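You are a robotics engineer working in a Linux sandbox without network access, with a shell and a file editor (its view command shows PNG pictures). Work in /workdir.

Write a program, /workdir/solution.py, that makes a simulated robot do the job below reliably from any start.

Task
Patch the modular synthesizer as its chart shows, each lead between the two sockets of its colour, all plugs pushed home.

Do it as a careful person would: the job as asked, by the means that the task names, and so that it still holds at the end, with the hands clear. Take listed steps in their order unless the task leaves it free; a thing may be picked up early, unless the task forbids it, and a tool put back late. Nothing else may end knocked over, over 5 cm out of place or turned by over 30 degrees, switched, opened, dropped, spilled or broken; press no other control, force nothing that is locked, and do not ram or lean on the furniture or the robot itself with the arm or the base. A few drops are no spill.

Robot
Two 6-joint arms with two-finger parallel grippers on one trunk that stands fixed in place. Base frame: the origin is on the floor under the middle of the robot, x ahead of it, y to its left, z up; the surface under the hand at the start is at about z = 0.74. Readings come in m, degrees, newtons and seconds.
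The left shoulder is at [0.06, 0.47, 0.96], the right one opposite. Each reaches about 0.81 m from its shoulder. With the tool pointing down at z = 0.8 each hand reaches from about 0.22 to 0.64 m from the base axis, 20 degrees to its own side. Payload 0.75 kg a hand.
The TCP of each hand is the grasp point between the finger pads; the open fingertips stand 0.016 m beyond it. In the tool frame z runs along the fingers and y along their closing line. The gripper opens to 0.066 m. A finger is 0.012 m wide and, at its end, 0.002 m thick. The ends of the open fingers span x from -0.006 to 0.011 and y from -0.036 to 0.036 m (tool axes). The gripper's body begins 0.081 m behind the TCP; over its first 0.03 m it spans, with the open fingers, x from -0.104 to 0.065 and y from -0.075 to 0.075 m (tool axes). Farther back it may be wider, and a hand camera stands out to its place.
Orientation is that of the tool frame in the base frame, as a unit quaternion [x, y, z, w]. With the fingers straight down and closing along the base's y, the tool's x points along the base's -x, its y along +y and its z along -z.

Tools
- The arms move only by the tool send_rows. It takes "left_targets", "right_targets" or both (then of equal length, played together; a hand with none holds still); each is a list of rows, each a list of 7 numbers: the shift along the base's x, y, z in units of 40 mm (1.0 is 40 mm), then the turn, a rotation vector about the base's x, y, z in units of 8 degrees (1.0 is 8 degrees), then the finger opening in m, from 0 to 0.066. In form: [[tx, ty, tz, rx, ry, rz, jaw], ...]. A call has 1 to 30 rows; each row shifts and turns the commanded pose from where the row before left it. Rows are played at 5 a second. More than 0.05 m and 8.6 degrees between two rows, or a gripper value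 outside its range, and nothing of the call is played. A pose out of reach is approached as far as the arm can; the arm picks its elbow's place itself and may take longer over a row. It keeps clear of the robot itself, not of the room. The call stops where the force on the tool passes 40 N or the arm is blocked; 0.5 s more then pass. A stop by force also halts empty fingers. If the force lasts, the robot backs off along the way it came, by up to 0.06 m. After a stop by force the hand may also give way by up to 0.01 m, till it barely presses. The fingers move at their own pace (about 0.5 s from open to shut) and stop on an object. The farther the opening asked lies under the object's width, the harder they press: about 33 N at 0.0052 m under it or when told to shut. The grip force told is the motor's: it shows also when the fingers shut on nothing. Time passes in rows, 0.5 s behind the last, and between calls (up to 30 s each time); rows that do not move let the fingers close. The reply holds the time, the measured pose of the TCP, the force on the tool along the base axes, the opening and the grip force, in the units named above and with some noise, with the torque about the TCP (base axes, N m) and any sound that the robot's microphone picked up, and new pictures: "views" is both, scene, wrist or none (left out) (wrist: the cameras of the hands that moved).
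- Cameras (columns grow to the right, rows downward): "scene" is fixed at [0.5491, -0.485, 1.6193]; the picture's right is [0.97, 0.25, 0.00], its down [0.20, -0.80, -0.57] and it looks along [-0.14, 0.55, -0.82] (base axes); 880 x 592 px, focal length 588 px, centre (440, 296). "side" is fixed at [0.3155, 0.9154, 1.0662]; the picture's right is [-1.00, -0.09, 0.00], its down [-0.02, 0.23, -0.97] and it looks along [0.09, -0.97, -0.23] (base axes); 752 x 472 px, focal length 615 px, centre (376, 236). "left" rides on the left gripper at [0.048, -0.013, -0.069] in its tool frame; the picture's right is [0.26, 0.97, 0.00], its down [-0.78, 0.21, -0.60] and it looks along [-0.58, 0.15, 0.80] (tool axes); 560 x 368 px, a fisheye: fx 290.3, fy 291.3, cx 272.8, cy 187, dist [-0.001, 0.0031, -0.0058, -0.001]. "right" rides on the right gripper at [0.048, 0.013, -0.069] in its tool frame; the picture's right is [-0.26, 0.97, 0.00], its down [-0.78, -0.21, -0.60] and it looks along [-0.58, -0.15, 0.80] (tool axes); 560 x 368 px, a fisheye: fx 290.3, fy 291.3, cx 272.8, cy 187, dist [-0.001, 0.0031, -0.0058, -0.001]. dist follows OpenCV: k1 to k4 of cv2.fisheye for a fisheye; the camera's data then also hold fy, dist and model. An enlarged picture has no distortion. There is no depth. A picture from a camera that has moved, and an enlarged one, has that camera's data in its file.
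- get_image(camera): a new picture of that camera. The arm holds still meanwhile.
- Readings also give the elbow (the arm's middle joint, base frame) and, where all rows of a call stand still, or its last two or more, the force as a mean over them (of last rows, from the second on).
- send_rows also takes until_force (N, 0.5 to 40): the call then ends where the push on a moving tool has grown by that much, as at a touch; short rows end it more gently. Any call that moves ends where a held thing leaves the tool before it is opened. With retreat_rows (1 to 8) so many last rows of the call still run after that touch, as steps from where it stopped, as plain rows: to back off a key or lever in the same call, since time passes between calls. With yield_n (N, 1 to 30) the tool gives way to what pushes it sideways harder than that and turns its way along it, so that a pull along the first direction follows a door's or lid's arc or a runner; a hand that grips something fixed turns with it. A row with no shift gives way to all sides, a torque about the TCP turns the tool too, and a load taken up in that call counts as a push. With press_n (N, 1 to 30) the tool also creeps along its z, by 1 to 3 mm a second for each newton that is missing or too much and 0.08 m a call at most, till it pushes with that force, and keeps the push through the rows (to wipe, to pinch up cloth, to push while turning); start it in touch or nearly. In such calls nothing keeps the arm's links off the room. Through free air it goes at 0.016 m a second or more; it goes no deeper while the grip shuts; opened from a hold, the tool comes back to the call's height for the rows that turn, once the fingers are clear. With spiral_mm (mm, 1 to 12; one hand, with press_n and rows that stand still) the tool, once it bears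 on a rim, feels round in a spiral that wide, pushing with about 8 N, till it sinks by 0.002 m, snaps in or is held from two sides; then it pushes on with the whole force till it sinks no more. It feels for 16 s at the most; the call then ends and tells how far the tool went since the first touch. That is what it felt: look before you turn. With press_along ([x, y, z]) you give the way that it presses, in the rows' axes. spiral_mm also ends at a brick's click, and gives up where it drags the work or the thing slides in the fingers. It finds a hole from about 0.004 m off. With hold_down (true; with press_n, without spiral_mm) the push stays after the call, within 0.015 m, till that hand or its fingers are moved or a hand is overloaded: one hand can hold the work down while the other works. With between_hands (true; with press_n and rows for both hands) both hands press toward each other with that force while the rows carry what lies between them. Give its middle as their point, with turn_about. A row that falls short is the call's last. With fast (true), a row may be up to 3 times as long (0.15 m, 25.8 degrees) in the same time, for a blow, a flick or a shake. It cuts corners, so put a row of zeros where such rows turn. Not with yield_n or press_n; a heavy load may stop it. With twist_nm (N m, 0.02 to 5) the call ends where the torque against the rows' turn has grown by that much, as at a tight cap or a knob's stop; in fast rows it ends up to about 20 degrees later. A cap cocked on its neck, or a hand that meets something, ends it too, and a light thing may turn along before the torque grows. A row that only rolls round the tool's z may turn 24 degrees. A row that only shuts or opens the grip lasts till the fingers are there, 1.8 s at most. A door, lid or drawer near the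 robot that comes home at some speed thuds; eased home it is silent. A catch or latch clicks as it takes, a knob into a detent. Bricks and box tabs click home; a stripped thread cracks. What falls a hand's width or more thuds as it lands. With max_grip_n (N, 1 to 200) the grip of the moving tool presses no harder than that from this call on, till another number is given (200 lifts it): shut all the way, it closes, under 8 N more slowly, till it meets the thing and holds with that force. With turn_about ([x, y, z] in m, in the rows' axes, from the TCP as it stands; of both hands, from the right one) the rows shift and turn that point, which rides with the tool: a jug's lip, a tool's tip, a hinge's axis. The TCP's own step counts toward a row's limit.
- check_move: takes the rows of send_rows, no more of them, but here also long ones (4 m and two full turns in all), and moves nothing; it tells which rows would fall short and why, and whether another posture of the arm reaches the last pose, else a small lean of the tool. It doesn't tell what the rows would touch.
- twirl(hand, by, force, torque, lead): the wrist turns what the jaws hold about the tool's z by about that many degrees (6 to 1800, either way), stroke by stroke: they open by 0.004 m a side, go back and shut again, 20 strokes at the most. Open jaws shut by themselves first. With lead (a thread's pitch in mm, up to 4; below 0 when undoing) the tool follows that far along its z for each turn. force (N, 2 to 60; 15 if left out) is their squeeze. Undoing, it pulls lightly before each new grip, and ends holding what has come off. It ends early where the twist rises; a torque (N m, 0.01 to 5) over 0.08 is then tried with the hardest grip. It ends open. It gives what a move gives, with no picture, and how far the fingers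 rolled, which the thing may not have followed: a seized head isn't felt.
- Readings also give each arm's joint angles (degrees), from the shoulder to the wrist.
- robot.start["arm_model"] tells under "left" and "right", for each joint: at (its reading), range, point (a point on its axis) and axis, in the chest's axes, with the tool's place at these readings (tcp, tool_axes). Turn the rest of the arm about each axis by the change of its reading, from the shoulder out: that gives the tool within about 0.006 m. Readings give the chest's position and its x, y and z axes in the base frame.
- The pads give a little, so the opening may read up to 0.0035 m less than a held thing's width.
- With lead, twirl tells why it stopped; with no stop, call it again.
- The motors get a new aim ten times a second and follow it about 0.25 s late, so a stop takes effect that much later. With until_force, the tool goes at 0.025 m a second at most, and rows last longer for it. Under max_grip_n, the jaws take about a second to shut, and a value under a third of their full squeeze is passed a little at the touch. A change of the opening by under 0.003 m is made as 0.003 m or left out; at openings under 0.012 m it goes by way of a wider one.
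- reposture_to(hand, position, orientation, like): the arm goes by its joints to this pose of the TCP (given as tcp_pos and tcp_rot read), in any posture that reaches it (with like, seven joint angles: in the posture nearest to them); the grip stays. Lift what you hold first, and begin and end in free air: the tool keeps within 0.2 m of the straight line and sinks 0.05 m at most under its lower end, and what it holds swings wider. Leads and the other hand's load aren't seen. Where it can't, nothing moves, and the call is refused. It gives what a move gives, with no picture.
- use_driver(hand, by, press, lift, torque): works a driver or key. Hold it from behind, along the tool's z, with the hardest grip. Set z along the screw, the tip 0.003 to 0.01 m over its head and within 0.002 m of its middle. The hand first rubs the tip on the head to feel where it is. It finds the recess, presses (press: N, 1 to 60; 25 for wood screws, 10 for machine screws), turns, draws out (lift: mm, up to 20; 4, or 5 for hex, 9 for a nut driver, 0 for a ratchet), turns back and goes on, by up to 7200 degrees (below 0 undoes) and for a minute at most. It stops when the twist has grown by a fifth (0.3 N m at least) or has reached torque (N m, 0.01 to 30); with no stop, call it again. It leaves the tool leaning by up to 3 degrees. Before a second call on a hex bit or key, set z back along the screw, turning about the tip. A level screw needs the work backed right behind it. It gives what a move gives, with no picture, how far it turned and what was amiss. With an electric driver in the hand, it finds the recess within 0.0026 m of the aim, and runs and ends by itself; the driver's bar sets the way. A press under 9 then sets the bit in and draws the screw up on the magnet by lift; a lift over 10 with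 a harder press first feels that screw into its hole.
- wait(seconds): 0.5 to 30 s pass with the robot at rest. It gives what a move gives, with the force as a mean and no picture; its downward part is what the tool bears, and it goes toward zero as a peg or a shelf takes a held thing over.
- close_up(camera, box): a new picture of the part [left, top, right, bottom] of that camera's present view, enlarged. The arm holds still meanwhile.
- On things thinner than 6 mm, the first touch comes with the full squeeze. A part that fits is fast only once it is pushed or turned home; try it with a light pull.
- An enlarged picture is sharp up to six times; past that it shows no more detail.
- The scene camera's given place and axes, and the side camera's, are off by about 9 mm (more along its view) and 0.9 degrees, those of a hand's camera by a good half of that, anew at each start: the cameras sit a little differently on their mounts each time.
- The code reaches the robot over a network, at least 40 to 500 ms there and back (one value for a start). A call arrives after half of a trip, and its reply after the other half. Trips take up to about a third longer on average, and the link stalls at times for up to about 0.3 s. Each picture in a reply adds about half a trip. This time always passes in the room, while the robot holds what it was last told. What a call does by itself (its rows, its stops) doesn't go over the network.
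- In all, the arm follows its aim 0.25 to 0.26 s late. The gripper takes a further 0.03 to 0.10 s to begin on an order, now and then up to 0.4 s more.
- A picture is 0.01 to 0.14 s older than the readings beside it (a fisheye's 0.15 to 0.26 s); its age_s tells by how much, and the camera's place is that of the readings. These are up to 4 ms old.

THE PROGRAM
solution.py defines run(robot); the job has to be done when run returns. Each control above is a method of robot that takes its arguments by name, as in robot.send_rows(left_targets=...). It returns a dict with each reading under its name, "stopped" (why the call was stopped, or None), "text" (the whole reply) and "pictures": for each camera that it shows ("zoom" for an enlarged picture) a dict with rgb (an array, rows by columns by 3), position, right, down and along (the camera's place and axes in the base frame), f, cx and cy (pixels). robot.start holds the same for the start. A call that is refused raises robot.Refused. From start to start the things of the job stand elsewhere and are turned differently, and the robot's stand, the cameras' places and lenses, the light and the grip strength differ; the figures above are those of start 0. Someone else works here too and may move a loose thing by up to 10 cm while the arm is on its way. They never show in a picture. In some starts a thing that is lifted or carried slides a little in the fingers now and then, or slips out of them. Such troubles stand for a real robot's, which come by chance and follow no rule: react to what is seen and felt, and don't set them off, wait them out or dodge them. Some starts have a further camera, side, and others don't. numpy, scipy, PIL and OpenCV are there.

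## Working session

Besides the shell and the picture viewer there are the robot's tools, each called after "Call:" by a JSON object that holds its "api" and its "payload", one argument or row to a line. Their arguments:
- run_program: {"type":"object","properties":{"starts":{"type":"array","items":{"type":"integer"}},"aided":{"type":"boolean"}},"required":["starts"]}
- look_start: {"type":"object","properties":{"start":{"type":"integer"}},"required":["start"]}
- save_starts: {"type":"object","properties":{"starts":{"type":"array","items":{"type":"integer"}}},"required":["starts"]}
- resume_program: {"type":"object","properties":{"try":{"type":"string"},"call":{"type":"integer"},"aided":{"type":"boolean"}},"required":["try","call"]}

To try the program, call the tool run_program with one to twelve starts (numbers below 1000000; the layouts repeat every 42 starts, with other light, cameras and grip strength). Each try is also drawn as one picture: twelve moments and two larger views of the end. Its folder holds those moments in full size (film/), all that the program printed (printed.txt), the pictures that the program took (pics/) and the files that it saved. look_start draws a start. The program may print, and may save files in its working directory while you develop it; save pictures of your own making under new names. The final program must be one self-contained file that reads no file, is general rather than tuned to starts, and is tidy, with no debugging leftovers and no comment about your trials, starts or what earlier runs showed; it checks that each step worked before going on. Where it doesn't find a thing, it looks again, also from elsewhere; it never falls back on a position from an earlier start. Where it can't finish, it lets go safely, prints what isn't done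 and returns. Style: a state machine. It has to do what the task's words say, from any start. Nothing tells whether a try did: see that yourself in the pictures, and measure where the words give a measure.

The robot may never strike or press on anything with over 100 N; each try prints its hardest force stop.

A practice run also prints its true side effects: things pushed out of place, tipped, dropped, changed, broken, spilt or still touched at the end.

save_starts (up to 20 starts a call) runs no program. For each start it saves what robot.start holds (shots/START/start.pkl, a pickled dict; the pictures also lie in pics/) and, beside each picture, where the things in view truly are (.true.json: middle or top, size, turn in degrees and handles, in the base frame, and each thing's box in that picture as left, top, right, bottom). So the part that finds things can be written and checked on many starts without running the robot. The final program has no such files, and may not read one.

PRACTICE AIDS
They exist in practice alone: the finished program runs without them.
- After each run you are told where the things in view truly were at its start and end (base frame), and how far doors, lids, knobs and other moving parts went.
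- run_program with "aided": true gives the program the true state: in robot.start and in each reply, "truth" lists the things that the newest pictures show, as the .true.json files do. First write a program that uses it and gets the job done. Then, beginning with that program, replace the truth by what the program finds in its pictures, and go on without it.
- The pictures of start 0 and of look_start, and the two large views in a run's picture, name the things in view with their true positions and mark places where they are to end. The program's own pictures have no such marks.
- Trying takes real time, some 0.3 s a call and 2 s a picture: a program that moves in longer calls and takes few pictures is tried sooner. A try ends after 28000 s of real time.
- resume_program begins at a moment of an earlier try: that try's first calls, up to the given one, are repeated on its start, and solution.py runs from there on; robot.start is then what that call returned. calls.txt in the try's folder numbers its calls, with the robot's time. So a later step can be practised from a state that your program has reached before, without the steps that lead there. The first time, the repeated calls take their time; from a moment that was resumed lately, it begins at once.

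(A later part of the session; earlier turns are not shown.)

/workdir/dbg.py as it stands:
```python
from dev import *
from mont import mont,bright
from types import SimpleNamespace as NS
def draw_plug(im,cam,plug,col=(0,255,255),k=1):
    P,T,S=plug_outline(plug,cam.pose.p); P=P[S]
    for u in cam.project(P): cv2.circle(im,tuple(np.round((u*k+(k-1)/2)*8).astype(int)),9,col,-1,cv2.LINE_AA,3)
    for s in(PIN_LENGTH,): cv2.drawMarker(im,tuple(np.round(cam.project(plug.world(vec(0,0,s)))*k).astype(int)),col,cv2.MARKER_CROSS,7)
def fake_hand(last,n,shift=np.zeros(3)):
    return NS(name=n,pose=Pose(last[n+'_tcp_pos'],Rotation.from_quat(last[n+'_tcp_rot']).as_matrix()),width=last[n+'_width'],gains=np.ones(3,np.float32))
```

```bash
cd /workdir && cat src/i_plans.py src/j_work.py
```

```text
HOVER = 0.085
SAFE_X = 0.31  # a lead hangs no nearer than this, so that it would fall on the table
GRIP_SPOT = {"pin": 0.018, "barrel": -0.02}  # along the plug
PICK_OPENING = {"pin": 0.018, "barrel": 0.025}
LEANS = vec(24, 27, 30, 34, 38, 42)


def grip_on(part, lean):
    """A plug held by its pin or its barrel, in the tool frame; `lean` is the angle of its axis from the tool's z toward x."""
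    depth = 0.007 + (part == "barrel") * 0.003 * np.cos(np.radians(lean))
    return Pose(vec(FINGER_X, 0, FINGER_TIP) - np.multiply.outer(depth, UP), rot_y(np.radians(lean))).ahead(-GRIP_SPOT[part])


def off_the_ground(goal, plug, part):
    """A tool's goal at a lying plug, drawn back so that the fingertips stay above what the plug lies on."""
    corners = [(FINGER_X + x, y * (PICK_OPENING[part] / 2 + 0.001), FINGER_TIP) for x in (-0.006, 0.006) for y in (-1, 1)]
    ground = min(plug.ahead(-BARREL_LENGTH / 2).p[2] - BARREL_RADIUS, plug.ahead(PIN_LENGTH).p[2] - TIP_RADIUS)
    return goal.ahead(-over(ground + 0.0005 - goal.spread(np.array(corners))[..., 2].min(-1)) / np.maximum(-goal.z[..., 2], 0.3))


def swivelled(held, degrees):
    """A held plug after it has turned between the fingers."""
    return nudged(Pose(np.zeros(3), np.eye(3)), vec(0, 0, 0, 0, math.radians(degrees), 0), vec(FINGER_X, 0, FINGER_TIP - 0.008)) @ held


def following(goal, expected, seen):
    """A tool's goal at an expected plug, moved along to where the plug is seen."""
    spin = turn_onto(expected.z, seen.z)
    return Pose(seen.p + spin @ (goal.p - expected.p), spin @ goal.R)


def lean_of(held):
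    return np.degrees(np.arctan2(held.z[..., 0], held.z[..., 2]))


def effort(hand, q):
    """Dislike of a posture for its distance from the present one and from a relaxed wrist."""
    return length(q - hand.q) + 0.7 * length(q[..., 3:] - (0, 1.1, 0))


def wrenching(plug, way):
    """Dislike of a cord that leads off this way from a held plug, for how it would turn the plug in the fingers."""
    return 2 * np.abs((way * plug.R[..., 0]).sum(-1)) + 3 * over((way * plug.z).sum(-1) + 0.3)


def tool_axes(heading, tilt, roll):
    return tool(heading, tilt) @ rot_z(np.radians(roll))


def bearing(hand, point):
    return heading_of(point - hand.arm.shoulder)


def within_reach(hand, pose):
    """The pose, drawn in toward the shoulder as far as the arm needs."""
    poses = pose.shifted(np.linspace(0, 0.25, 26)[:, None] * unit((hand.arm.shoulder - pose.p) * (1, 1, 0)))
    return pose.shifted(poses.p[hand.arm.strain(hand.arm.posture(poses), 8).argmin()] - pose.p)


def plan_view(hand, target, distance, turned=0, tilt=0, roll=0):
    """A reachable pose, tilted further if need be, from which the hand's camera sees the target beyond its fingertips."""
    for tilt in range(tilt, 60, 5):
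        axes = tool_axes(bearing(hand, target) + turned, tilt, roll)
        pose = Pose(target - axes @ (distance * unit(vec(-0.2, 0, 1)) + hand.mount.p), axes)
        if hand.arm.strain(hand.arm.posture(pose), 10) == 0:
            return pose
    return None


def plan_pick(room, sight, hand, plug, part):
    """The tool's pose for taking a lying plug by its pin or barrel, with the plan's faults and dislike."""
    heading, tilt = heading_of(plug.z), degrees_between(-UP, plug.z)
    sweep = plane_points(Pose((FINGER_X, 0, FINGER_TIP - 0.004), np.eye(3)), 0.006, 0.016, 0.003).reshape(-1, 3)

    def goals(rows):
        way, lean, cant = np.where(rows[..., 0] < 0, -1, 1), rows[..., 1], rows[..., 2]
        frame = Pose(plug.p, tool(heading, tilt) @ rot_z(np.radians(cant + 90 * (1 + way))))
        return frame @ grip_on(part, way * (90 - lean)).inverse()

    def cost(rows):
        deep = goals(rows)
        goal, faults = off_the_ground(deep, plug, part), 0
        for back in (0.055, 0):
            q = hand.arm.posture(goal.ahead(-back))
            spheres = body(hand, q, PICK_OPENING[part])
            faults = faults + hand.arm.strain(q, 12) + room.faults(without_fingers(spheres), 0.012)
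        shallowness = 1000 * length(goal.p - deep.p)
        faults = faults + lack(room.gap(spheres), -0.003) + 4 * over(shallowness - 4)
        clutter = sight.clutter(goal.spread(sweep)).mean(-1)
        return faults, 0.3 * effort(hand, q) + 0.5 * shallowness + (rows[:, 2] / 15) ** 2 + ((rows[:, 1] - 5) / 20) ** 2 + 30 * clutter

    best, faults, dislike = minimise(cost, (-1, -35, -30), (1, 45, 30), count=200)
    return goals(best), faults, dislike


def plan_pass(planner, giver, taker, lean):
    """Poses of both tools at which the taker can grip the free part of the giver's plug, and the plan's faults.

    The taker grips a barrel at the given lean, with the cord leaving on the side away from its camera.
    """
    room, anchor = planner.room, planner.anchor

    def goals(rows):
        frames = [Pose(rows[..., :3], tool_axes(rows[..., 3], rows[..., 4], rows[..., k])) for k in (5, 6)]
        grip = grip_on("barrel", lean) if giver.hold == "pin" else grip_on("pin", np.sign(rows[..., 7]) * 70 + 40 * rows[..., 7])
        return frames[0] @ giver.held.inverse(), frames[1] @ grip.inverse(), frames[1]

    def cost(rows):
        give, take, plug = goals(rows)
        q = {giver: giver.arm.posture(give), taker: taker.arm.posture(take)}
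        giving, taking = body(giver, q[giver]), body(taker, q[taker], 0.028)
        faults = sum(hand.arm.strain(q[hand]) + hand.arm.strain(hand.arm.posture(pose.ahead(-0.055)), 8)
                     for hand, pose in ((giver, give), (taker, take)))
        faults += room.faults(giving, 0.02) + room.faults(taking, 0.02)
        faults += lack(gap_between(without_fingers(giving), taking), 0.02) + lack(gap_between(giving, without_fingers(taking)), 0.02)
        view = beads((take @ taker.mount).p, plug.ahead(-BARREL_LENGTH / 2).p, 6, 0.004)
        faults += lack(gap_between(view, giving if giver.hold == "pin" else without_fingers(giving)), 0.006)
        dislike = effort(giver, q[giver]) + 0.5 * effort(taker, q[taker]) + 0.25 * lack(gap_between(giving, taking), 0.006)
        if anchor:
            slack, way = cord_slack(plug, anchor), unit(cord_end(anchor) - cord_end(plug))
            faults += lack(slack, 0.025)
            dislike += 0.03 * lack(-slack, -0.07) + wrenching(give @ giver.held, way)
            cord = beads(cord_end(plug), np.broadcast_to(cord_end(anchor), plug.p.shape), 8, 0.002)
        else:
            spot, way = hanging_spot(plug), -UP
            cord = beads(cord_end(plug), spot - PIN_LENGTH * UP, 8, 0.01)
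            faults += 0.5 * room.faults(cord, 0.03) + lack(spot[:, 0], SAFE_X)
        dislike += 0.1 * sum(lack(gap_between(cord, without_fingers(spheres)), 0.005) for spheres in (giving, taking))
        if giver.hold == "pin":
            faults += 40 * over(0.3 + (way * plug.R[..., 0]).sum(-1))
        else:
            dislike += 2 * np.abs((give.R[..., 1] * unit(view[0][:, 0] - view[0][:, -1])).sum(-1)) + ((np.abs(rows[:, 7]) - 0.6) / 0.5) ** 2
        return faults, dislike

    low, high = (anchor.p - (0.22, 0.22, -0.08), anchor.p + (0.1, 0.22, 0.28)) if anchor else ((0.22, -0.3, 1.05), (0.5, 0.3, 1.3))
    best, faults, _ = minimise(cost, (*low, -200, 0, -200, -200, -1), (*high, 200, 140, 200, 200, 1), count=1000, rounds=8)
    return *goals(best)[:2], faults


def plan_catch(planner, holder, catcher):
    """Where the holder lets the other plug hang, and the catcher's pose at that plug's pin.

    A catcher that already holds that plug is placed where it can let it go.
    """
    room = planner.room

    def goals(rows):
        hold = Pose(holder.pose.p + rows[..., :3], turn(rows[..., 3:6]) @ holder.pose.R)
        hanging = Pose(hanging_spot(hold @ holder.held), tool(rows[..., 6], 0))
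        grip = catcher.held.ahead(0.05) if catcher.hold else grip_on("pin", rows[..., 7])
        return hold, hanging @ grip.inverse(), hanging

    def cost(rows):
        hold, catch, hanging = goals(rows)
        q = holder.arm.posture(hold)
        holding = body(holder, q)
        faults = holder.arm.strain(q, 12) + room.faults(holding, 0.03) + lack(hanging.p[:, 0], SAFE_X - 0.01)
        faults += room.faults(beads(hanging.ahead(PIN_LENGTH).p, hanging.ahead(-0.2).p, 5, 0.02), 0.03)
        faults += 0 if catcher.hold else 40 * over(0.15 - (hold @ holder.held).R[:, 2, 0])
        for back in (0.06, 0) if catcher.hold else (0.1, -0.025, 0):
            q_catch = catcher.arm.posture(catch.ahead(-back))
            catching = body(catcher, q_catch, 0.03)
            faults += catcher.arm.strain(q_catch) + room.faults(catching, 0.03) + lack(gap_between(holding, catching), 0.03)
        return faults, 3 * length(q - holder.q) + 0.7 * effort(catcher, q_catch) + ((rows[:, 7] - 78) / 15) ** 2

    toward = bearing(catcher, holder.pose.p)
    span = vec(0.3, 0.45, 0.35, 1, 1, 1)
    for part in (0, 1):
        best, faults, _ = minimise(cost, (*-span * part, toward - 100, 58), (*span * part, toward + 100, 95), rounds=3 + 5 * part)
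        if faults < 3:
            break
    return *goals(best), faults


def over_socket(panel, socket, heading, height):
    """A plug upright over a socket, the front of its barrel at that height."""
    return Pose(panel.world(SOCKETS[socket]) + height * UP, tool(heading, 0))


class Seating:
    """How well a hand can put a plug into a socket, for arrays of grips and of the tool's headings."""

    def __init__(self, room, hand, socket, held=None, heading=None):
        self.panel, self.spot, self.crowdings = room.panel, room.panel.world(SOCKETS[socket]), {}
        held = held or grip_on("barrel", LEANS[:, None])
        self.heading = bearing(hand, self.spot) + np.arange(-120, 121, 8) if heading is None else heading
        self.postures = [hand.arm.posture(over_socket(room.panel, socket, self.heading, height) @ held.inverse())
                         for height in (HOVER, 0)]
        self.spheres = body(hand, self.postures[1], 0.014)
        self.faults = sum(hand.arm.strain(q, 12) for q in self.postures) + lack(room.gap(without_fingers(self.spheres)), 0.008)
        self.awkwardness = ((lean_of(held) - 24) / 7) ** 2 + 0.5 * length(self.postures[1][..., 3:] - (0, 1.1, 0))

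    def crowding(self, pair):
        """How much a cord over that pair of sockets is in the way; it may catch on the camera above all."""
        if pair not in self.crowdings:
            lens = self.spheres[0][..., CAMERA_SPHERE, :]
            gaps, view = (fence_gaps(self.panel, spheres, [pair], ARCH_HALF, ARCH_HEIGHT)
                          for spheres in (self.spheres, beads(lens, self.spot, 5, 0.0)))
            self.crowdings[pair] = (0.5 * lack(gaps[..., CAMERA_SPHERE], 0.012) + 0.07 * lack(gaps[..., CAMERA_SPHERE], 0.04)
                                    + 0.1 * lack(gaps.min(-1), 0.012) + 0.15 * lack(view.min(-1), 0.005))
        return self.crowdings[pair]

    def dislike(self, arches, far_end=None):
        """Dislike among these cords, with the lead's own cord going to a far end that should not lie behind the hand."""
        dislike = self.awkwardness + sum(self.crowding(pair) for pair in arches)
        if far_end is None:
            return dislike
        way = far_end - self.spot
        return dislike + 10 * over(0.3 - np.cos(np.radians(self.heading) - np.arctan2(way[..., 1], way[..., 0])))

    def cost(self, arches, far_end=None):
        return 2 * self.faults + self.dislike(arches, far_end)


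def plan_order(room, hands, pairs):
    """All ways to go on with these pairs of sockets, as (cost of all that is left, pair, hand, sockets in order)."""
    seatings = {(hand, socket): Seating(room, hand, socket) for hand in hands for pair in pairs for socket in pair}

    @functools.lru_cache(None)
    def ways(left):
        arches, found = room.arches() + [pair for pair in pairs if pair not in left], []
        for pair, hand in itertools.product(left, hands):
            later = min((way[0] for way in ways(left - {pair})), default=0)
            for first, second in (pair, pair[::-1]):
                if second not in room.seated:
                    cost = seatings[hand, second].cost(arches, room.panel.world(SOCKETS[first])).min()
                    cost += 0 if first in room.seated else seatings[hand, first].cost(arches).min()
                    found.append((later + cost, pair, hand, (first, second)))
        return found

    return ways(frozenset(pairs))


def plan_insertion(planner, hand, helper, socket, shunned):
    """The heading for the inserting tool and, where the helper holds the lead's other plug, its place meanwhile."""
    room, spot = planner.room, planner.room.panel.world(SOCKETS[socket])

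    def waiting(rows):
        return Pose(spot + rows[..., 1:4], tool_axes(rows[..., 4], rows[..., 5], rows[..., 6]))

    def cost(rows):
        seating = Seating(room, hand, socket, hand.held, rows[:, 0])
        faults, dislike = seating.faults, sum(4 * ramp(np.abs(rows[:, 0] - heading), 25, 0) for heading in shunned)
        if not helper.hold:
            return faults, dislike + seating.dislike(room.arches(), planner.anchor.p)
        wait = waiting(rows)
        q_wait, plug = helper.arm.posture(wait), wait @ helper.held
        faults = faults + helper.arm.strain(q_wait) + 0.3 * lack(plug.p[:, 0], SAFE_X - 0.04)
        for q in seating.postures:
            faults = faults + planner.faults({hand: q, helper: q_wait}, [helper], margin=0.03, plugs_clear=[helper])
        dislike = dislike + 0.7 * effort(helper, q_wait) + 0.05 * lack(cord_end(plug)[:, 2], PANEL_Z + 0.12)
        dislike = dislike + wrenching(plug, unit(spot + 0.1 * UP - cord_end(plug)))
        return faults, dislike + seating.dislike(room.arches(), cord_end(plug))

    ahead, aside = bearing(hand, spot), bearing(helper, spot)
    best, faults, _ = minimise(cost, (ahead - 120, -0.27, -0.27, 0.06, aside - 90, -10, -120),
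                               (ahead + 120, 0.2, 0.27, 0.28, aside + 90, 110, 120), count=800, rounds=8)
    return best[0], waiting(best), faults
class Lead:
    """A lead of the chart, and how the work on it stands."""

    def __init__(self, colour, pair):
        self.colour, self.pair = colour, tuple(sorted(pair))
        self.sockets = self.pair  # in the order in which they are to be filled
        self.ways = {}  # for each hand as the inserter: the cost and the order of the sockets
        self.inserter = None
        self.last_seen = None
        self.decoys = []  # places where a plug seemed to lie but could not be taken
        self.heading, self.shunned = None, []
        self.standing = None  # the panel's pose as the inserter sees it, while a plug stands in its socket
        self.setbacks = 0


class Worker:
    """Moving, looking and gripping, as the states of the job use them."""

    def __init__(self, robot):
        self.rig = Rig(robot)
        self.hands = self.rig.hands
        self.room = Room()
        self.planner = Planner(self.hands, self.room)
        self.lead = None

    def other(self, hand):
        return self.hands[self.hands[0] is hand]

    def travel(self, goals, speed=1.0):
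        """Bring one or both tools to their poses by a clear route."""
        routes, faults = self.planner.routes({hand: hand.arm.posture(pose) for hand, pose in goals.items()})
        note("travel", faults) if faults > 3 else None
        if faults > 20:
            raise Setback("there is no clear route")
        self.rig.follow(routes, speed)
        for hand, goal in goals.items():
            if hand.pose.gap(goal)[0] > 0.025:
                raise Setback(f"the {hand.name} hand did not arrive")

    def park(self, *hands):
        goals = {hand: Pose((0.33, 0.33 * SIDE[hand.name], 1.02), tool(0, 5)) for hand in hands}
        if any(hand.pose.gap(goal)[0] > 0.03 for hand, goal in goals.items()):
            self.travel(goals)

    def sight(self, hand, point, radius, floor=0.0):
        other = self.other(hand)
        return Sight(self.rig.look(hand, point, radius), hand, self.lead.colour, other if other.hold else None, floor)

    def see(self, hand, guess, reach, depth, swing=20):
        """The likeliest plug near a guess and its merit, from a new picture."""
        return self.sight(hand, guess.ahead(-BARREL_LENGTH / 2).p, reach + 0.035).find(guess, reach, depth, swing)

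    def see_held(self, hand, holder):
        """The plug in the other hand, however it has turned there."""
        sight, found = self.sight(hand, holder.plug.ahead(-0.005).p, 0.07), []
        for swing in (0, 35, -35, 70, -70, 100, -100):
            plug, merit = sight.find(holder.pose @ swivelled(holder.held, swing), 0.022, 0.025, 25)
            found.append((merit - 0.1 * (swing != 0), plug))
            if merit > SEEN:
                break
        merit, plug = max(found, key=lambda entry: entry[0])
        if merit < GLIMPSED:
            raise Setback(f"the plug in the {holder.name} hand cannot be seen")
        return plug

    def inspect(self, hand, sight=None):
        """Measure how the held plug sits in the fingers. With no picture given, it may have turned far."""
        sigma, swings = ((0.001, 0.0005, 0.002, 1, 4), [0]) if sight else ((0.002, 0.0007, 0.003, 2, 6), [0, 18, -18, 36, -36])
        sight = sight or self.sight(hand, hand.plug.ahead(-0.01).p, 0.045)
        for swing in swings:
            plug, merit = sight.settle(hand.pose @ swivelled(hand.held, swing), vec(*sigma))
            held = hand.pose.inverse() @ plug
            if merit > (SEEN if swing else GLIMPSED):
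                hand.held = plug_pose(held.p, held.z, (0, 1, 0))
                break
        note("held", hand.name, hand.held.p * 1e3, lean_of(hand.held), f"{merit:.2f}", hand.width * 1e3)

    def take(self, hand, plug, goal, part, stops, lying=False):
        """Close in on a plug, look by look, and grip it as the goal pose would."""
        grip = goal.inverse() @ plug

        def aim():
            return off_the_ground(goal, plug, part) if lying else goal

        for back in (*stops, 0, 0, 0):
            self.rig.go(hand, aim().ahead(-back))
            seen, merit = self.see(hand, plug, 0.01 + back / 4, 0.012 + back / 5)
            if merit < SEEN and back > 0.03:
                raise Setback(f"the {self.lead.colour} plug is not where it was expected")
            if merit > GLIMPSED:
                axes = turn_onto(goal.R @ grip.z, seen.z) @ goal.R if back else goal.R
                plug, goal = seen, Pose(seen.ahead(GRIP_SPOT[part]).p - axes @ grip.ahead(GRIP_SPOT[part]).p, axes)
            miss = np.abs(aim().local(hand.pose.p))
            note("take", back * 1e3, aim().local(hand.pose.p) * 1e3, f"{merit:.2f}")
            if back == 0 and np.all(miss < (0.002, 0.003, 0.0018)):
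                break
        else:
            self.rig.go(hand, hand.pose)
            if np.any(miss > (0.005, 0.006, 0.004)):
                raise Setback(f"the {hand.name} hand does not get at the {part}")
        seen = hand.pose.inverse() @ plug
        self.rig.grip(hand, 0, rows=2)
        low, high = (0.0038, 0.0075) if part == "pin" else (0.0105, 0.0145)
        note("width", hand.width * 1e3)
        if not low < hand.width < high:
            raise Setback(f"the {hand.name} hand missed the {part}")
        hand.hold, hand.held = part, plug_pose(seen.p * (1, 0, 1), seen.z * (1, 0, 1), (0, 1, 0))

    def let_go(self, hand, back=0.055):
        hand.hold = None
        self.rig.grip(hand, 0.026)
        self.rig.go(hand, within_reach(hand, hand.pose.ahead(-back)))

    def pass_plug(self, giver, taker, lean=None):
        """Let the taker grip the free part of the plug that the giver holds, and the giver let go."""
        part = "barrel" if giver.hold == "pin" else "pin"
        self.inspect(giver)
        for _ in range(3):
            give, take, faults = plan_pass(self.planner, giver, taker, lean)
            note("pass", faults, (give @ giver.held).p * 1e3, (give @ giver.held).z)
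            if faults > 30:
                raise Setback("there is no room to pass the plug")
            taker.jaw = 0.028
            self.travel({giver: give, taker: take.ahead(-0.055)}, 0.8)
            plug = self.see_held(taker, giver)
            turned = (lean_of(giver.pose.inverse() @ plug) - lean_of(giver.held) + 180) % 360 - 180
            note("seen off by", (plug.p - giver.plug.p) * 1e3, turned)
            if abs(turned) < 15:
                self.take(taker, plug, following(take, give @ giver.held, plug), part, (0.02,))
                self.let_go(giver)
                self.inspect(taker)
                return
            giver.held = swivelled(giver.held, turned)
        raise Setback("the plug keeps turning in the fingers")

    def sight_socket(self, hand, panel, socket):
        """Look at the held plug and the rings around it; returns the panel's pose and the tip's place from the socket."""
        sight = self.sight(hand, hand.plug.p, 0.06, panel.world(SOCKETS[socket])[2] - 0.001)
        self.inspect(hand, sight)
        sight.floor = 0.0
        free = [other for other in SOCKETS if other not in self.room.seated]
        traced, rings = trace_rings(sight, panel, free, [hand.plug], hand.plug.ahead(PIN_LENGTH).p)
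        panel = traced if rings > 0.3 else panel
        tip = hand.plug.ahead(PIN_LENGTH).p - panel.world(SOCKETS[socket])
        note("tip", tip * 1e3, "rings", rings, "panel", (panel.world(SOCKETS[socket]) - self.room.panel.world(SOCKETS[socket])) * 1e3)
        return panel, tip, rings

    def climb(self, hand, height):
        """Lift a hand from among the cords, step by step; where one catches on it, go back down, turn and try again."""
        start = hand.pose
        for twist in (0, 25, -25, 50, -50):
            low = Pose(start.p, rot_z(math.radians(twist)) @ start.R)
            steps = [within_reach(hand, low.shifted(rise * UP)) for rise in np.linspace(0, height, 4)]
            if twist:
                self.rig.go(hand, start, steps[0])
            for step in steps[1:]:
                self.rig.go(hand, step)
                note("climb", twist, (step.p - hand.pose.p) * 1e3)
                if hand.pose.gap(step)[0] > 0.01:
                    break
            else:
                return
        raise Setback(f"the {hand.name} hand is caught in a cord")
```

```bash
cd /workdir && cat src/k_job.py devlog.py dev.py
```

```text
class Job(Worker):
    """The state machine: each state is a method that does one step and returns the next state.

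    One hand, the inserter, puts in both plugs of a lead, holding each by its barrel. The other, the helper,
    holds plugs by the pin: it brings them to the inserter, and keeps the second while the first goes in.
    """

    def __init__(self, robot):
        super().__init__(robot)
        self.leads = []
        self.setbacks = 0

    def run(self, state=None):
        state = state or self.calibrate
        while state:
            try:
                state = self.step(state)
            except Setback as setback:
                print(f"{state.__name__}: {setback}")
                state = self.recover

    def step(self, state):
        return state()

    def open_sockets(self, lead=None):
        return [socket for socket in (lead or self.lead).sockets if socket not in self.room.seated]

    def calibrate(self):
        """Find where each hand's camera truly sits, from its view of its own fingertips."""
        self.park(*self.hands)
        for hand in self.hands:
            views = []
            for opening in (OPEN, 0.03):
                self.rig.grip(hand, opening)
                self.rig.wait(0.5)
                views.append((self.rig.picture(hand, (110, 40, 450, 340)), hand.pose, hand.width))
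            hand.lens_shift, merit = camera_offset(views)
            hand.gains = white_balance(views[0][0].rgb)
            note("lens", hand.lens_shift * 1e3, f"{merit:.2f}", hand.gains)
            self.rig.grip(hand, OPEN)
        return self.survey

    def survey(self):
        """Look at the panel from several sides: that gives its place and the errors of the joints' readings."""
        target, views = vec(0.43, -0.04, PANEL_Z), []
        panel, count = find_rings(self.rig.overview(target, 0.3))
        note("overview", count, panel.p * 1e3)
        target[:2] = panel.p[:2] if count >= 12 else target[:2]
        for hand in self.hands[::-1]:
            wanted = len(views) + 4
            for turned, tilt, roll in ((0, 15, 0), (-45, 20, 20), (45, 20, -20), (0, 40, 0), (-25, 30, -15), (25, 30, 15), (0, 25, 0)):
                pose = plan_view(hand, target, 0.26, turned, tilt, roll)
                if pose and len(views) < wanted:
                    self.travel({hand: pose})
                    panel, count = find_rings(self.rig.picture(hand, (40, 0, 520, 280)))
                    note("view", hand.name, turned, tilt, count)
                    if count >= 9 and not views:
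                        target = panel.p
                    if count >= 14:
                        views.append((hand, hand.q - hand.offsets, hand.pose.inverse() @ panel))
                        self.room.panel = solve_offsets(views, self.hands)
                        target = self.room.panel.p
            self.park(hand)
            if len(views) < wanted - 2:
                raise Setback(f"the {hand.name} camera does not find the sockets")
        note("survey", self.room.panel.p * 1e3, heading_of(self.room.panel.R[:, 0]), *[np.degrees(h.offsets) for h in self.hands])
        return self.read_chart

    def read_chart(self):
        for k, hand in enumerate(self.hands):
            target = self.room.panel.p + (0.27, 0, 0.06)
            self.travel({hand: plan_view(hand, target, 0.38, (0.6 - 0.2 * k) * -bearing(hand, target), 40)})
            keep(f"chart{k}", (self.rig.picture(hand, (60, 0, 500, 300)), hand.gains, hand.pose, self.room.panel))
            self.park(hand)
        keep("chart2", (self.rig.overview(target, 0.3), None, None, self.room.panel))
        self.room.chart = (Pose((self.room.panel.p[0] + 0.2, -0.04, 0.74), np.eye(3)), (0, -0.25, 0), (0.2, 0.25, 0.26))
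        self.leads = [Lead(colour, sockets) for colour, sockets in DEV_CHART]
        return self.choose_lead

    def choose_lead(self):
        """Choose the next lead so that the patched cords will be least in the way of those that follow."""
        leads = {lead.pair: lead for lead in self.leads if self.open_sockets(lead) and lead.setbacks < 12}
        if not leads:
            return self.finish
        ways = plan_order(self.room, self.hands, list(leads))
        ways.sort(key=lambda way: way[0] + 2 * leads[way[1]].setbacks + 20 * len(self.open_sockets(leads[way[1]])))
        lead = self.lead = leads[ways[0][1]]
        lead.ways = {hand: (cost, sockets) for cost, pair, hand, sockets in ways[::-1] if pair == lead.pair}
        seated = [socket for socket in lead.pair if socket in self.room.seated]
        self.planner.anchor = over_socket(self.room.panel, seated[0], 0, 0) if seated else None
        return self.pick

    def decide(self):
        """Choose the next step from what the hands hold."""
        lead = self.lead
        if lead.standing:
            return self.push_home if lead.inserter.hold else self.regrip
        if not any(hand.hold for hand in self.hands):
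            return self.choose_lead
        inserter, helper = lead.inserter, self.other(lead.inserter)
        if not inserter.hold:
            return self.hand_over
        if self.grip_serves():
            return self.insert if helper.hold or self.planner.anchor else self.catch
        if helper.hold:
            return self.let_hang
        return self.hand_back if inserter.hold == "barrel" else self.catch

    def seating_costs(self, held=None):
        """The costs of filling the next socket, for each lean (or this grip alone) and heading."""
        anchor = self.planner.anchor
        return Seating(self.room, self.lead.inserter, self.open_sockets()[0], held).cost(self.room.arches(), anchor and anchor.p)

    def grip_serves(self):
        hand = self.lead.inserter
        fingertips = hand.held.local(vec(FINGER_X, 0, FINGER_TIP))
        return (hand.hold == "barrel" and 12 < lean_of(hand.held) < 50 and -0.024 < fingertips[2] < -0.0045
                and self.seating_costs(hand.held).min() < self.seating_costs().min() + 10)

    def find_lead(self):
        """Look for the lead's loose plugs: where they were last seen, then all round the box."""
        lead = self.lead
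        places = [self.room.panel.world(vec(x, y, TABLE_Z - PANEL_Z)) for x, y in ((0.02, 0.27), (0.02, -0.27), (-0.16, 0))]
        for place in ([] if lead.last_seen is None else [lead.last_seen]) + places:
            hand = min(self.hands, key=lambda hand: norm(place - hand.arm.shoulder))
            self.park(self.other(hand))
            hand.jaw = OPEN
            self.travel({hand: plan_view(hand, place, 0.28)})
            camera = self.rig.picture(hand, (40, 0, 520, 300))
            for other in self.leads:
                if other.last_seen is None and other is not lead:
                    found = Sight(camera, hand, other.colour).lying(TABLE_Z + BARREL_RADIUS)
                    other.last_seen = found[0][0].p if len(found) > 1 else None
            sight = Sight(camera, hand, lead.colour)
            found = [(plug, merit) for plug, merit in sight.lying(TABLE_Z + BARREL_RADIUS)
                     if sum(norm(plug.p - decoy) < 0.02 for decoy in lead.decoys) < 2]
            note("lying", *[np.r_[plug.p * 1e3, heading_of(plug.z), merit * 100] for plug, merit in found])
            if found:
                return sight, found[:2]
        lead.decoys = []
        raise Setback(f"the {lead.colour} lead is nowhere to be seen")

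    def pick(self):
        """Lift the lead by one plug; best is the helper at a pin, or else the inserter at a barrel."""
        lead, plans, (sight, found) = self.lead, [], self.find_lead()
        for (plug, merit), hand, part in itertools.product(found, self.hands, ("pin", "barrel")):
            goal, faults, dislike = plan_pick(self.room, sight, hand, plug, part)
            dislike += 2 * faults + 5 * over(0.8 - merit) + 3 * (part == "barrel") + 4 * sum(norm(plug.p - decoy) < 0.02 for decoy in lead.decoys)
            for inserter, (cost, _) in lead.ways.items():
                direct = (hand is inserter) == (part == "barrel")
                if faults < 15 and (direct or not self.planner.anchor):
                    plans.append((dislike + cost + 10 * (not direct), inserter, hand, part, plug, goal, faults))
        if not plans:
            lead.decoys += [plug.p for plug, _ in found]
            raise Setback(f"the {lead.colour} lead lies out of reach")
        _, lead.inserter, hand, part, plug, goal, faults = min(plans, key=lambda plan: plan[0])
        lead.sockets, lead.last_seen = lead.ways[lead.inserter][1], plug.p
        lead.decoys.append(plug.p)
        note("pick", hand.name, part, faults, "inserter", lead.inserter.name, lead.sockets)
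        self.park(self.other(hand))
        hand.jaw = PICK_OPENING[part]
        self.travel({hand: goal.ahead(-0.055)})
        self.take(hand, plug, goal, part, (0.055, 0.02), lying=True)
        self.rig.go(hand, within_reach(hand, hand.pose.shifted(0.05 * UP)))
        if not self.planner.anchor:
            self.rig.go(hand, within_reach(hand, hand.pose.shifted(vec(over(SAFE_X - hand.pose.p[0]), 0, 0.27))))
        return self.decide

    def hand_back(self):
        """The inserter holds the plug at an angle that does not serve: the helper takes it by the pin."""
        self.pass_plug(self.lead.inserter, self.other(self.lead.inserter))
        return self.decide

    def hand_over(self):
        """The inserter takes the plug from the helper, at the lean that its socket asks for."""
        lean = LEANS[self.seating_costs().min(1).argmin()]
        self.pass_plug(self.other(self.lead.inserter), self.lead.inserter, lean)
        return self.decide

    def catch(self):
        """The helper takes the hanging plug by its pin, so that it cannot fall on the panel."""
        holder = self.lead.inserter
        catcher = self.other(holder)
        hold, goal, plug, faults = plan_catch(self.planner, holder, catcher)
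        note("catch", faults, (hold.p - holder.pose.p) * 1e3, plug.p * 1e3)
        catcher.jaw = 0.04
        self.travel({catcher: goal.ahead(-0.1)} | ({holder: hold} if hold.gap(holder.pose)[0] > 0.005 else {}), 0.8)
        self.rig.wait(6)
        seen, merit = self.see(catcher, plug, 0.07, 0.06, 30)
        if merit < SEEN:
            raise Setback("the hanging plug cannot be seen")
        note("hanging off by", (seen.p - plug.p) * 1e3, seen.z)
        catcher.jaw = 0.03
        self.take(catcher, seen, following(goal, plug, seen), "pin", (0.04,))
        return self.decide

    def let_hang(self):
        """Both hands hold a plug, but the inserter's grip does not serve: it lets its plug hang."""
        hand = self.lead.inserter
        hold, goal, _, faults = plan_catch(self.planner, self.other(hand), hand)
        note("let hang", faults)
        self.travel({hand: goal, self.other(hand): hold}, 0.8)
        self.let_go(hand)
        return self.decide

    def insert(self):
        """Carry the plug over its socket; the helper comes along with the other one."""
        lead, socket, panel = self.lead, self.open_sockets()[0], self.room.panel
        hand, helper = lead.inserter, self.other(lead.inserter)
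        lead.heading, waiting, faults = plan_insertion(self.planner, hand, helper, socket, lead.shunned)
        lead.shunned.append(lead.heading)
        note("insert", socket, faults, "heading", lead.heading, (waiting.p - panel.world(SOCKETS[socket])) * 1e3)
        if not helper.hold:
            self.park(helper)
        goals = {hand: over_socket(panel, socket, lead.heading, HOVER) @ hand.held.inverse()}
        self.travel(goals | ({helper: waiting} if helper.hold else {}), 0.8)
        self.inspect(hand)
        return self.find_hole if self.grip_serves() else self.decide

    def find_hole(self):
        """Lower the pin onto the socket by sight; where it lands on the rim, lift it and aim again."""
        lead, socket, panel = self.lead, self.open_sockets()[0], self.room.panel
        hand, aside = lead.inserter, np.zeros(3)

        def aim(height):
            return over_socket(panel, socket, lead.heading, PIN_LENGTH + height).shifted(aside) @ hand.held.inverse()

        for attempt in range(8):
            for height in (0.018, 0.01) if attempt == 0 else (0.01,):
                self.rig.go(hand, hand.pose.shifted(over(aim(0.004).p[2] - hand.pose.p[2]) * UP), aim(height))
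                panel, tip, rings = self.sight_socket(hand, panel, socket)
            if rings < 0.3:
                raise Setback("the socket cannot be seen")
            self.rig.go(hand, aim(0.003), aim(-0.005), speed=0.3)
            for _ in range(4):
                above = tip[2]
                panel, tip, _ = self.sight_socket(hand, panel, socket)
                if norm(tip[:2]) > (0.0035 if tip[2] < -0.002 else 0.0017) or tip[2] > above - 0.001:
                    break
                if tip[2] < -0.011:
                    lead.standing = panel
                    return self.push_home
                self.rig.go(hand, hand.pose.shifted((-0.016 - tip[2] if tip[2] < -0.003 else -0.005) * UP))
            aside = CHANCE.normal(size=3) * (0.0007, 0.0007, 0) * (attempt > 1)
        raise Setback("the pin does not find the hole")

    def push_home(self):
        """Push the plug that stands in its socket till it snaps in, let go, and see that it is home."""
        lead, hand, socket = self.lead, self.lead.inserter, self.open_sockets()[0]
        snaps, spot = self.rig.snaps, lead.standing.world(SOCKETS[socket])
        upright = hand.pose.shifted((spot - hand.plug.ahead(-0.02).p) * (1, 1, 0))
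        for force in (16, 21, 24, 27, 30, 30):
            self.rig.push_down(hand, upright.shifted((hand.pose.p - upright.p) * UP), force)
            note("push", force, (hand.plug.p - spot) * 1e3, self.rig.snaps - snaps)
            if self.rig.snaps > snaps or hand.plug.p[2] < spot[2] - 0.004:
                break
        self.rig.go(hand, hand.pose)
        self.let_go(hand, 0.03)
        plug, merit = self.standing_plug()
        note("after", (plug.p - spot) * 1e3, f"{merit:.2f}")
        if self.rig.snaps == snaps and (merit < SEEN or plug.p[2] > spot[2] + 0.002):
            raise Setback("the plug is not home")
        self.room.seated[socket], lead.standing, lead.shunned = lead.colour, None, []
        self.planner.anchor = over_socket(self.room.panel, socket, 0, 0) if self.open_sockets() else None
        self.climb(hand, 0.06)
        return self.decide

    def standing_plug(self):
        """The plug in the socket at hand as the inserter sees it, and its merit."""
        lead = self.lead
        guess = over_socket(lead.standing, self.open_sockets()[0], lead.heading, 0.006)
        sight = self.sight(lead.inserter, guess.p, 0.05, guess.p[2] - 0.007)
        return sight.settle(guess, vec(0.0015, 0.0015, 0.006, 2, 2))

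    def regrip(self):
        """Take the plug that stands in its socket by the barrel again."""
        lead, (plug, merit) = self.lead, self.standing_plug()
        if merit < SEEN:
            lead.standing = None
            raise Setback("the plug is no longer in its socket")
        goal = Pose(plug.p, tool(lead.heading)) @ grip_on("barrel", lean_of(lead.inserter.held)).inverse()
        self.take(lead.inserter, plug, goal, "barrel", ())
        return self.push_home

    def recover(self):
        """Draw back from whatever went wrong, and start again from what the hands hold."""
        self.setbacks += 1
        if self.setbacks > DEV_SETBACKS or not self.lead:
            return None
        self.lead.setbacks += 1
        for hand in self.hands:
            with contextlib.suppress(Setback):
                if not hand.hold and hand.jaw < OPEN:
                    self.let_go(hand, 0.03)
                if hand.pose.p[2] < PANEL_Z + HOVER and not (self.lead.standing and hand is self.lead.inserter):
                    self.climb(hand, min(PANEL_Z + HOVER + 0.02 - hand.pose.p[2], 0.07))
        return self.decide

    def finish(self):
        self.park(*self.hands)
        return None
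"dev only: logs every plug fit with an overlay"
import dev, os, copy
from dbg import *
LOG=[]; N=[0]; T0=time.time()
def snapshot(s):
    h=s.hand; return dict(cam=copy.copy(s.camera),hand=NS(name=h.name,pose=h.pose,width=h.width,gains=h.gains,hold=h.hold))
_init=Sight.__init__
def init(s,camera,hand,colour,other=None,floor=0.0):
    _init(s,camera,hand,colour,other,floor); N[0]+=1; s.n=N[0]; s.depth=0; s.im=bright(camera.rgb[:,:,::-1]).copy(); s.colour=colour
    os.makedirs('ov',exist_ok=True); s.rec=snapshot(s)|dict(colour=colour,calls=[],n=s.n,floor=floor,other=other and NS(pose=other.pose,width=other.width)); flush(s)
def flush(s):
    cv2.imwrite(f'ov/{s.n:03d}.jpg',s.im); pickle.dump(s.rec,open(f'ov/{s.n:03d}.pkl','wb'))
Sight.__init__=init
def wrap(name):
    f=getattr(Sight,name)
    def g(s,*a,**k):
        s.depth+=1
        try: r=f(s,*a,**k)
        finally: s.depth-=1
        if s.depth==0:
            s.rec['calls'].append((name,a,k,r))
            if a and isinstance(a[0],Pose): draw_plug(s.im,s.camera,a[0],(255,120,0))
            for p,m in (r if isinstance(r,list) else [r]): draw_plug(s.im,s.camera,p,(0,255,255) if m>0.3 else (0,0,255))
            cv2.putText(s.im,f'{s.hand.name} {name} '+('' if isinstance(r,list) else f'{r[1]:.2f}'),(5,16+20*len(s.rec['calls'])),0,0.6,(0,255,255),1); flush(s)
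        return r
    setattr(Sight,name,g)
for n in('find','settle','lying'): wrap(n)
def peek(s,tag,cams=('scene','side')):
    N[0]+=1; r=s.rig.robot; ims=[]
    for c,box in(('scene',[180,40,740,560]),('side',[130,0,620,440])):
        if c in r.start['pictures'] and c in cams: ims.append(bright(r.close_up(camera=c,box=box)['pictures']['zoom']['rgb'][:,:,::-1],0.6))
    for k,im in enumerate(ims):
        im=im.copy(); cv2.putText(im,tag,(5,36),0,0.6,(0,255,255),1); os.makedirs('pk',exist_ok=True); cv2.imwrite(f'pk/{N[0]:03d}{"ab"[k]}.jpg',im)
Job.peek=peek

import atexit,glob
class Tap:
    "counts and logs the calls"
    def __init__(s,robot,n=0): s._r=robot; s.n=n; s.start=robot.start; s.Refused=robot.Refused; s.log=[]; atexit.register(s.dump)
    def dump(s): pickle.dump(s.log,open('log.pkl','wb'))
    def __getattr__(s,name):
        f=getattr(s._r,name)
        def g(**k):
            r=f(**k); s.n+=1; s.log.append((s.n,name,k,{a:b for a,b in r.items() if a!='pictures'})); return r
        return g

def checkpoint(j,tag=''):
    r=j.rig.robot; j.rig.robot=None; os.makedirs('cp',exist_ok=True)
    pickle.dump((j,N[0],'side' in r.start['pictures'],tag,CHANCE.bit_generator.state),open(f'cp/{r.n}.pkl','wb')); j.rig.robot=r
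def restore(robot,run,n):
    j,N[0],side,tag,CHANCE.bit_generator.state=pickle.load(open(sorted(glob.glob(f'/workdir/runs/{run}*/cp/{n}.pkl'))[-1],'rb'))
    j.rig.robot=Tap(robot,n); j.rig.robot.start=dict(pictures={'scene':0}|({'side':0} if side else {})); CUR[:]=[j]; return j,getattr(j,tag)
CUR=[]; OPT=dict(peek=(),stop=None)
def fmt(v):
    if isinstance(v,np.ndarray): return '['+' '.join(f'{a:.0f}' if abs(a)>=100 else f'{a:.2f}' if np.abs(v).max()<=1.3 else f'{a:.1f}' for a in v.ravel())+']'
    return f'{v:.1f}' if isinstance(v,(float,np.floating)) else str(v)
def log(line):
    with open('notes.txt','a') as f: f.write(line+'\n')
def note(*a): log(f'   {N[0]:3d} '+' '.join(map(fmt,a)))
dev.note=note
dev.keep=lambda name,obj: pickle.dump(obj,open(name+'.pkl','wb'))
def step(j,state):
    name=state.__name__; r=j.rig.robot
    if name not in('decide','choose_lead'):
        checkpoint(j,name); log(f'{r.n} {name} {j.lead.colour if j.lead else ""} t={max([l[3].get("clock",0) for l in r.log[-4:]],default=0):.0f} real={time.time()-T0:.0f}')
    if OPT['stop'] and OPT['stop'](j,name): return None
    try: nxt=state()
    except Setback as e:
        log(f'!! {r.n} {name}: {e}'); peek(j,f'{r.n} {name} !'); r.dump(); raise
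    if name in OPT['peek']: peek(j,f'{r.n} {name}')
    return nxt
Job.step=step
dev.DEV_CHART=[('purple',((2,0),(3,2))),('red',((0,0),(1,1))),('yellow',((0,1),(1,2))),('blue',((0,2),(2,2))),('white',((1,0),(3,1))),('orange',((2,1),(4,2))),('pink',((3,0),(4,1)))]
dev.DEV_SETBACKS=14
def main(robot,resume=None,**opt):
    OPT.update(opt)
    if resume: j,state=restore(robot,*resume)
    else: j,state=Job(Tap(robot)),None
    try: j.run(state)
    finally:
        j.rig.robot.dump(); print('seated',len(j.room.seated),'setbacks',j.setbacks)
import sys,pickle,time,glob
for f in sorted(glob.glob('/workdir/src/[a-y]_*.py')): exec(compile(open(f).read(),f,'exec'),globals())
np.set_printoptions(suppress=True,precision=4,linewidth=170)
```

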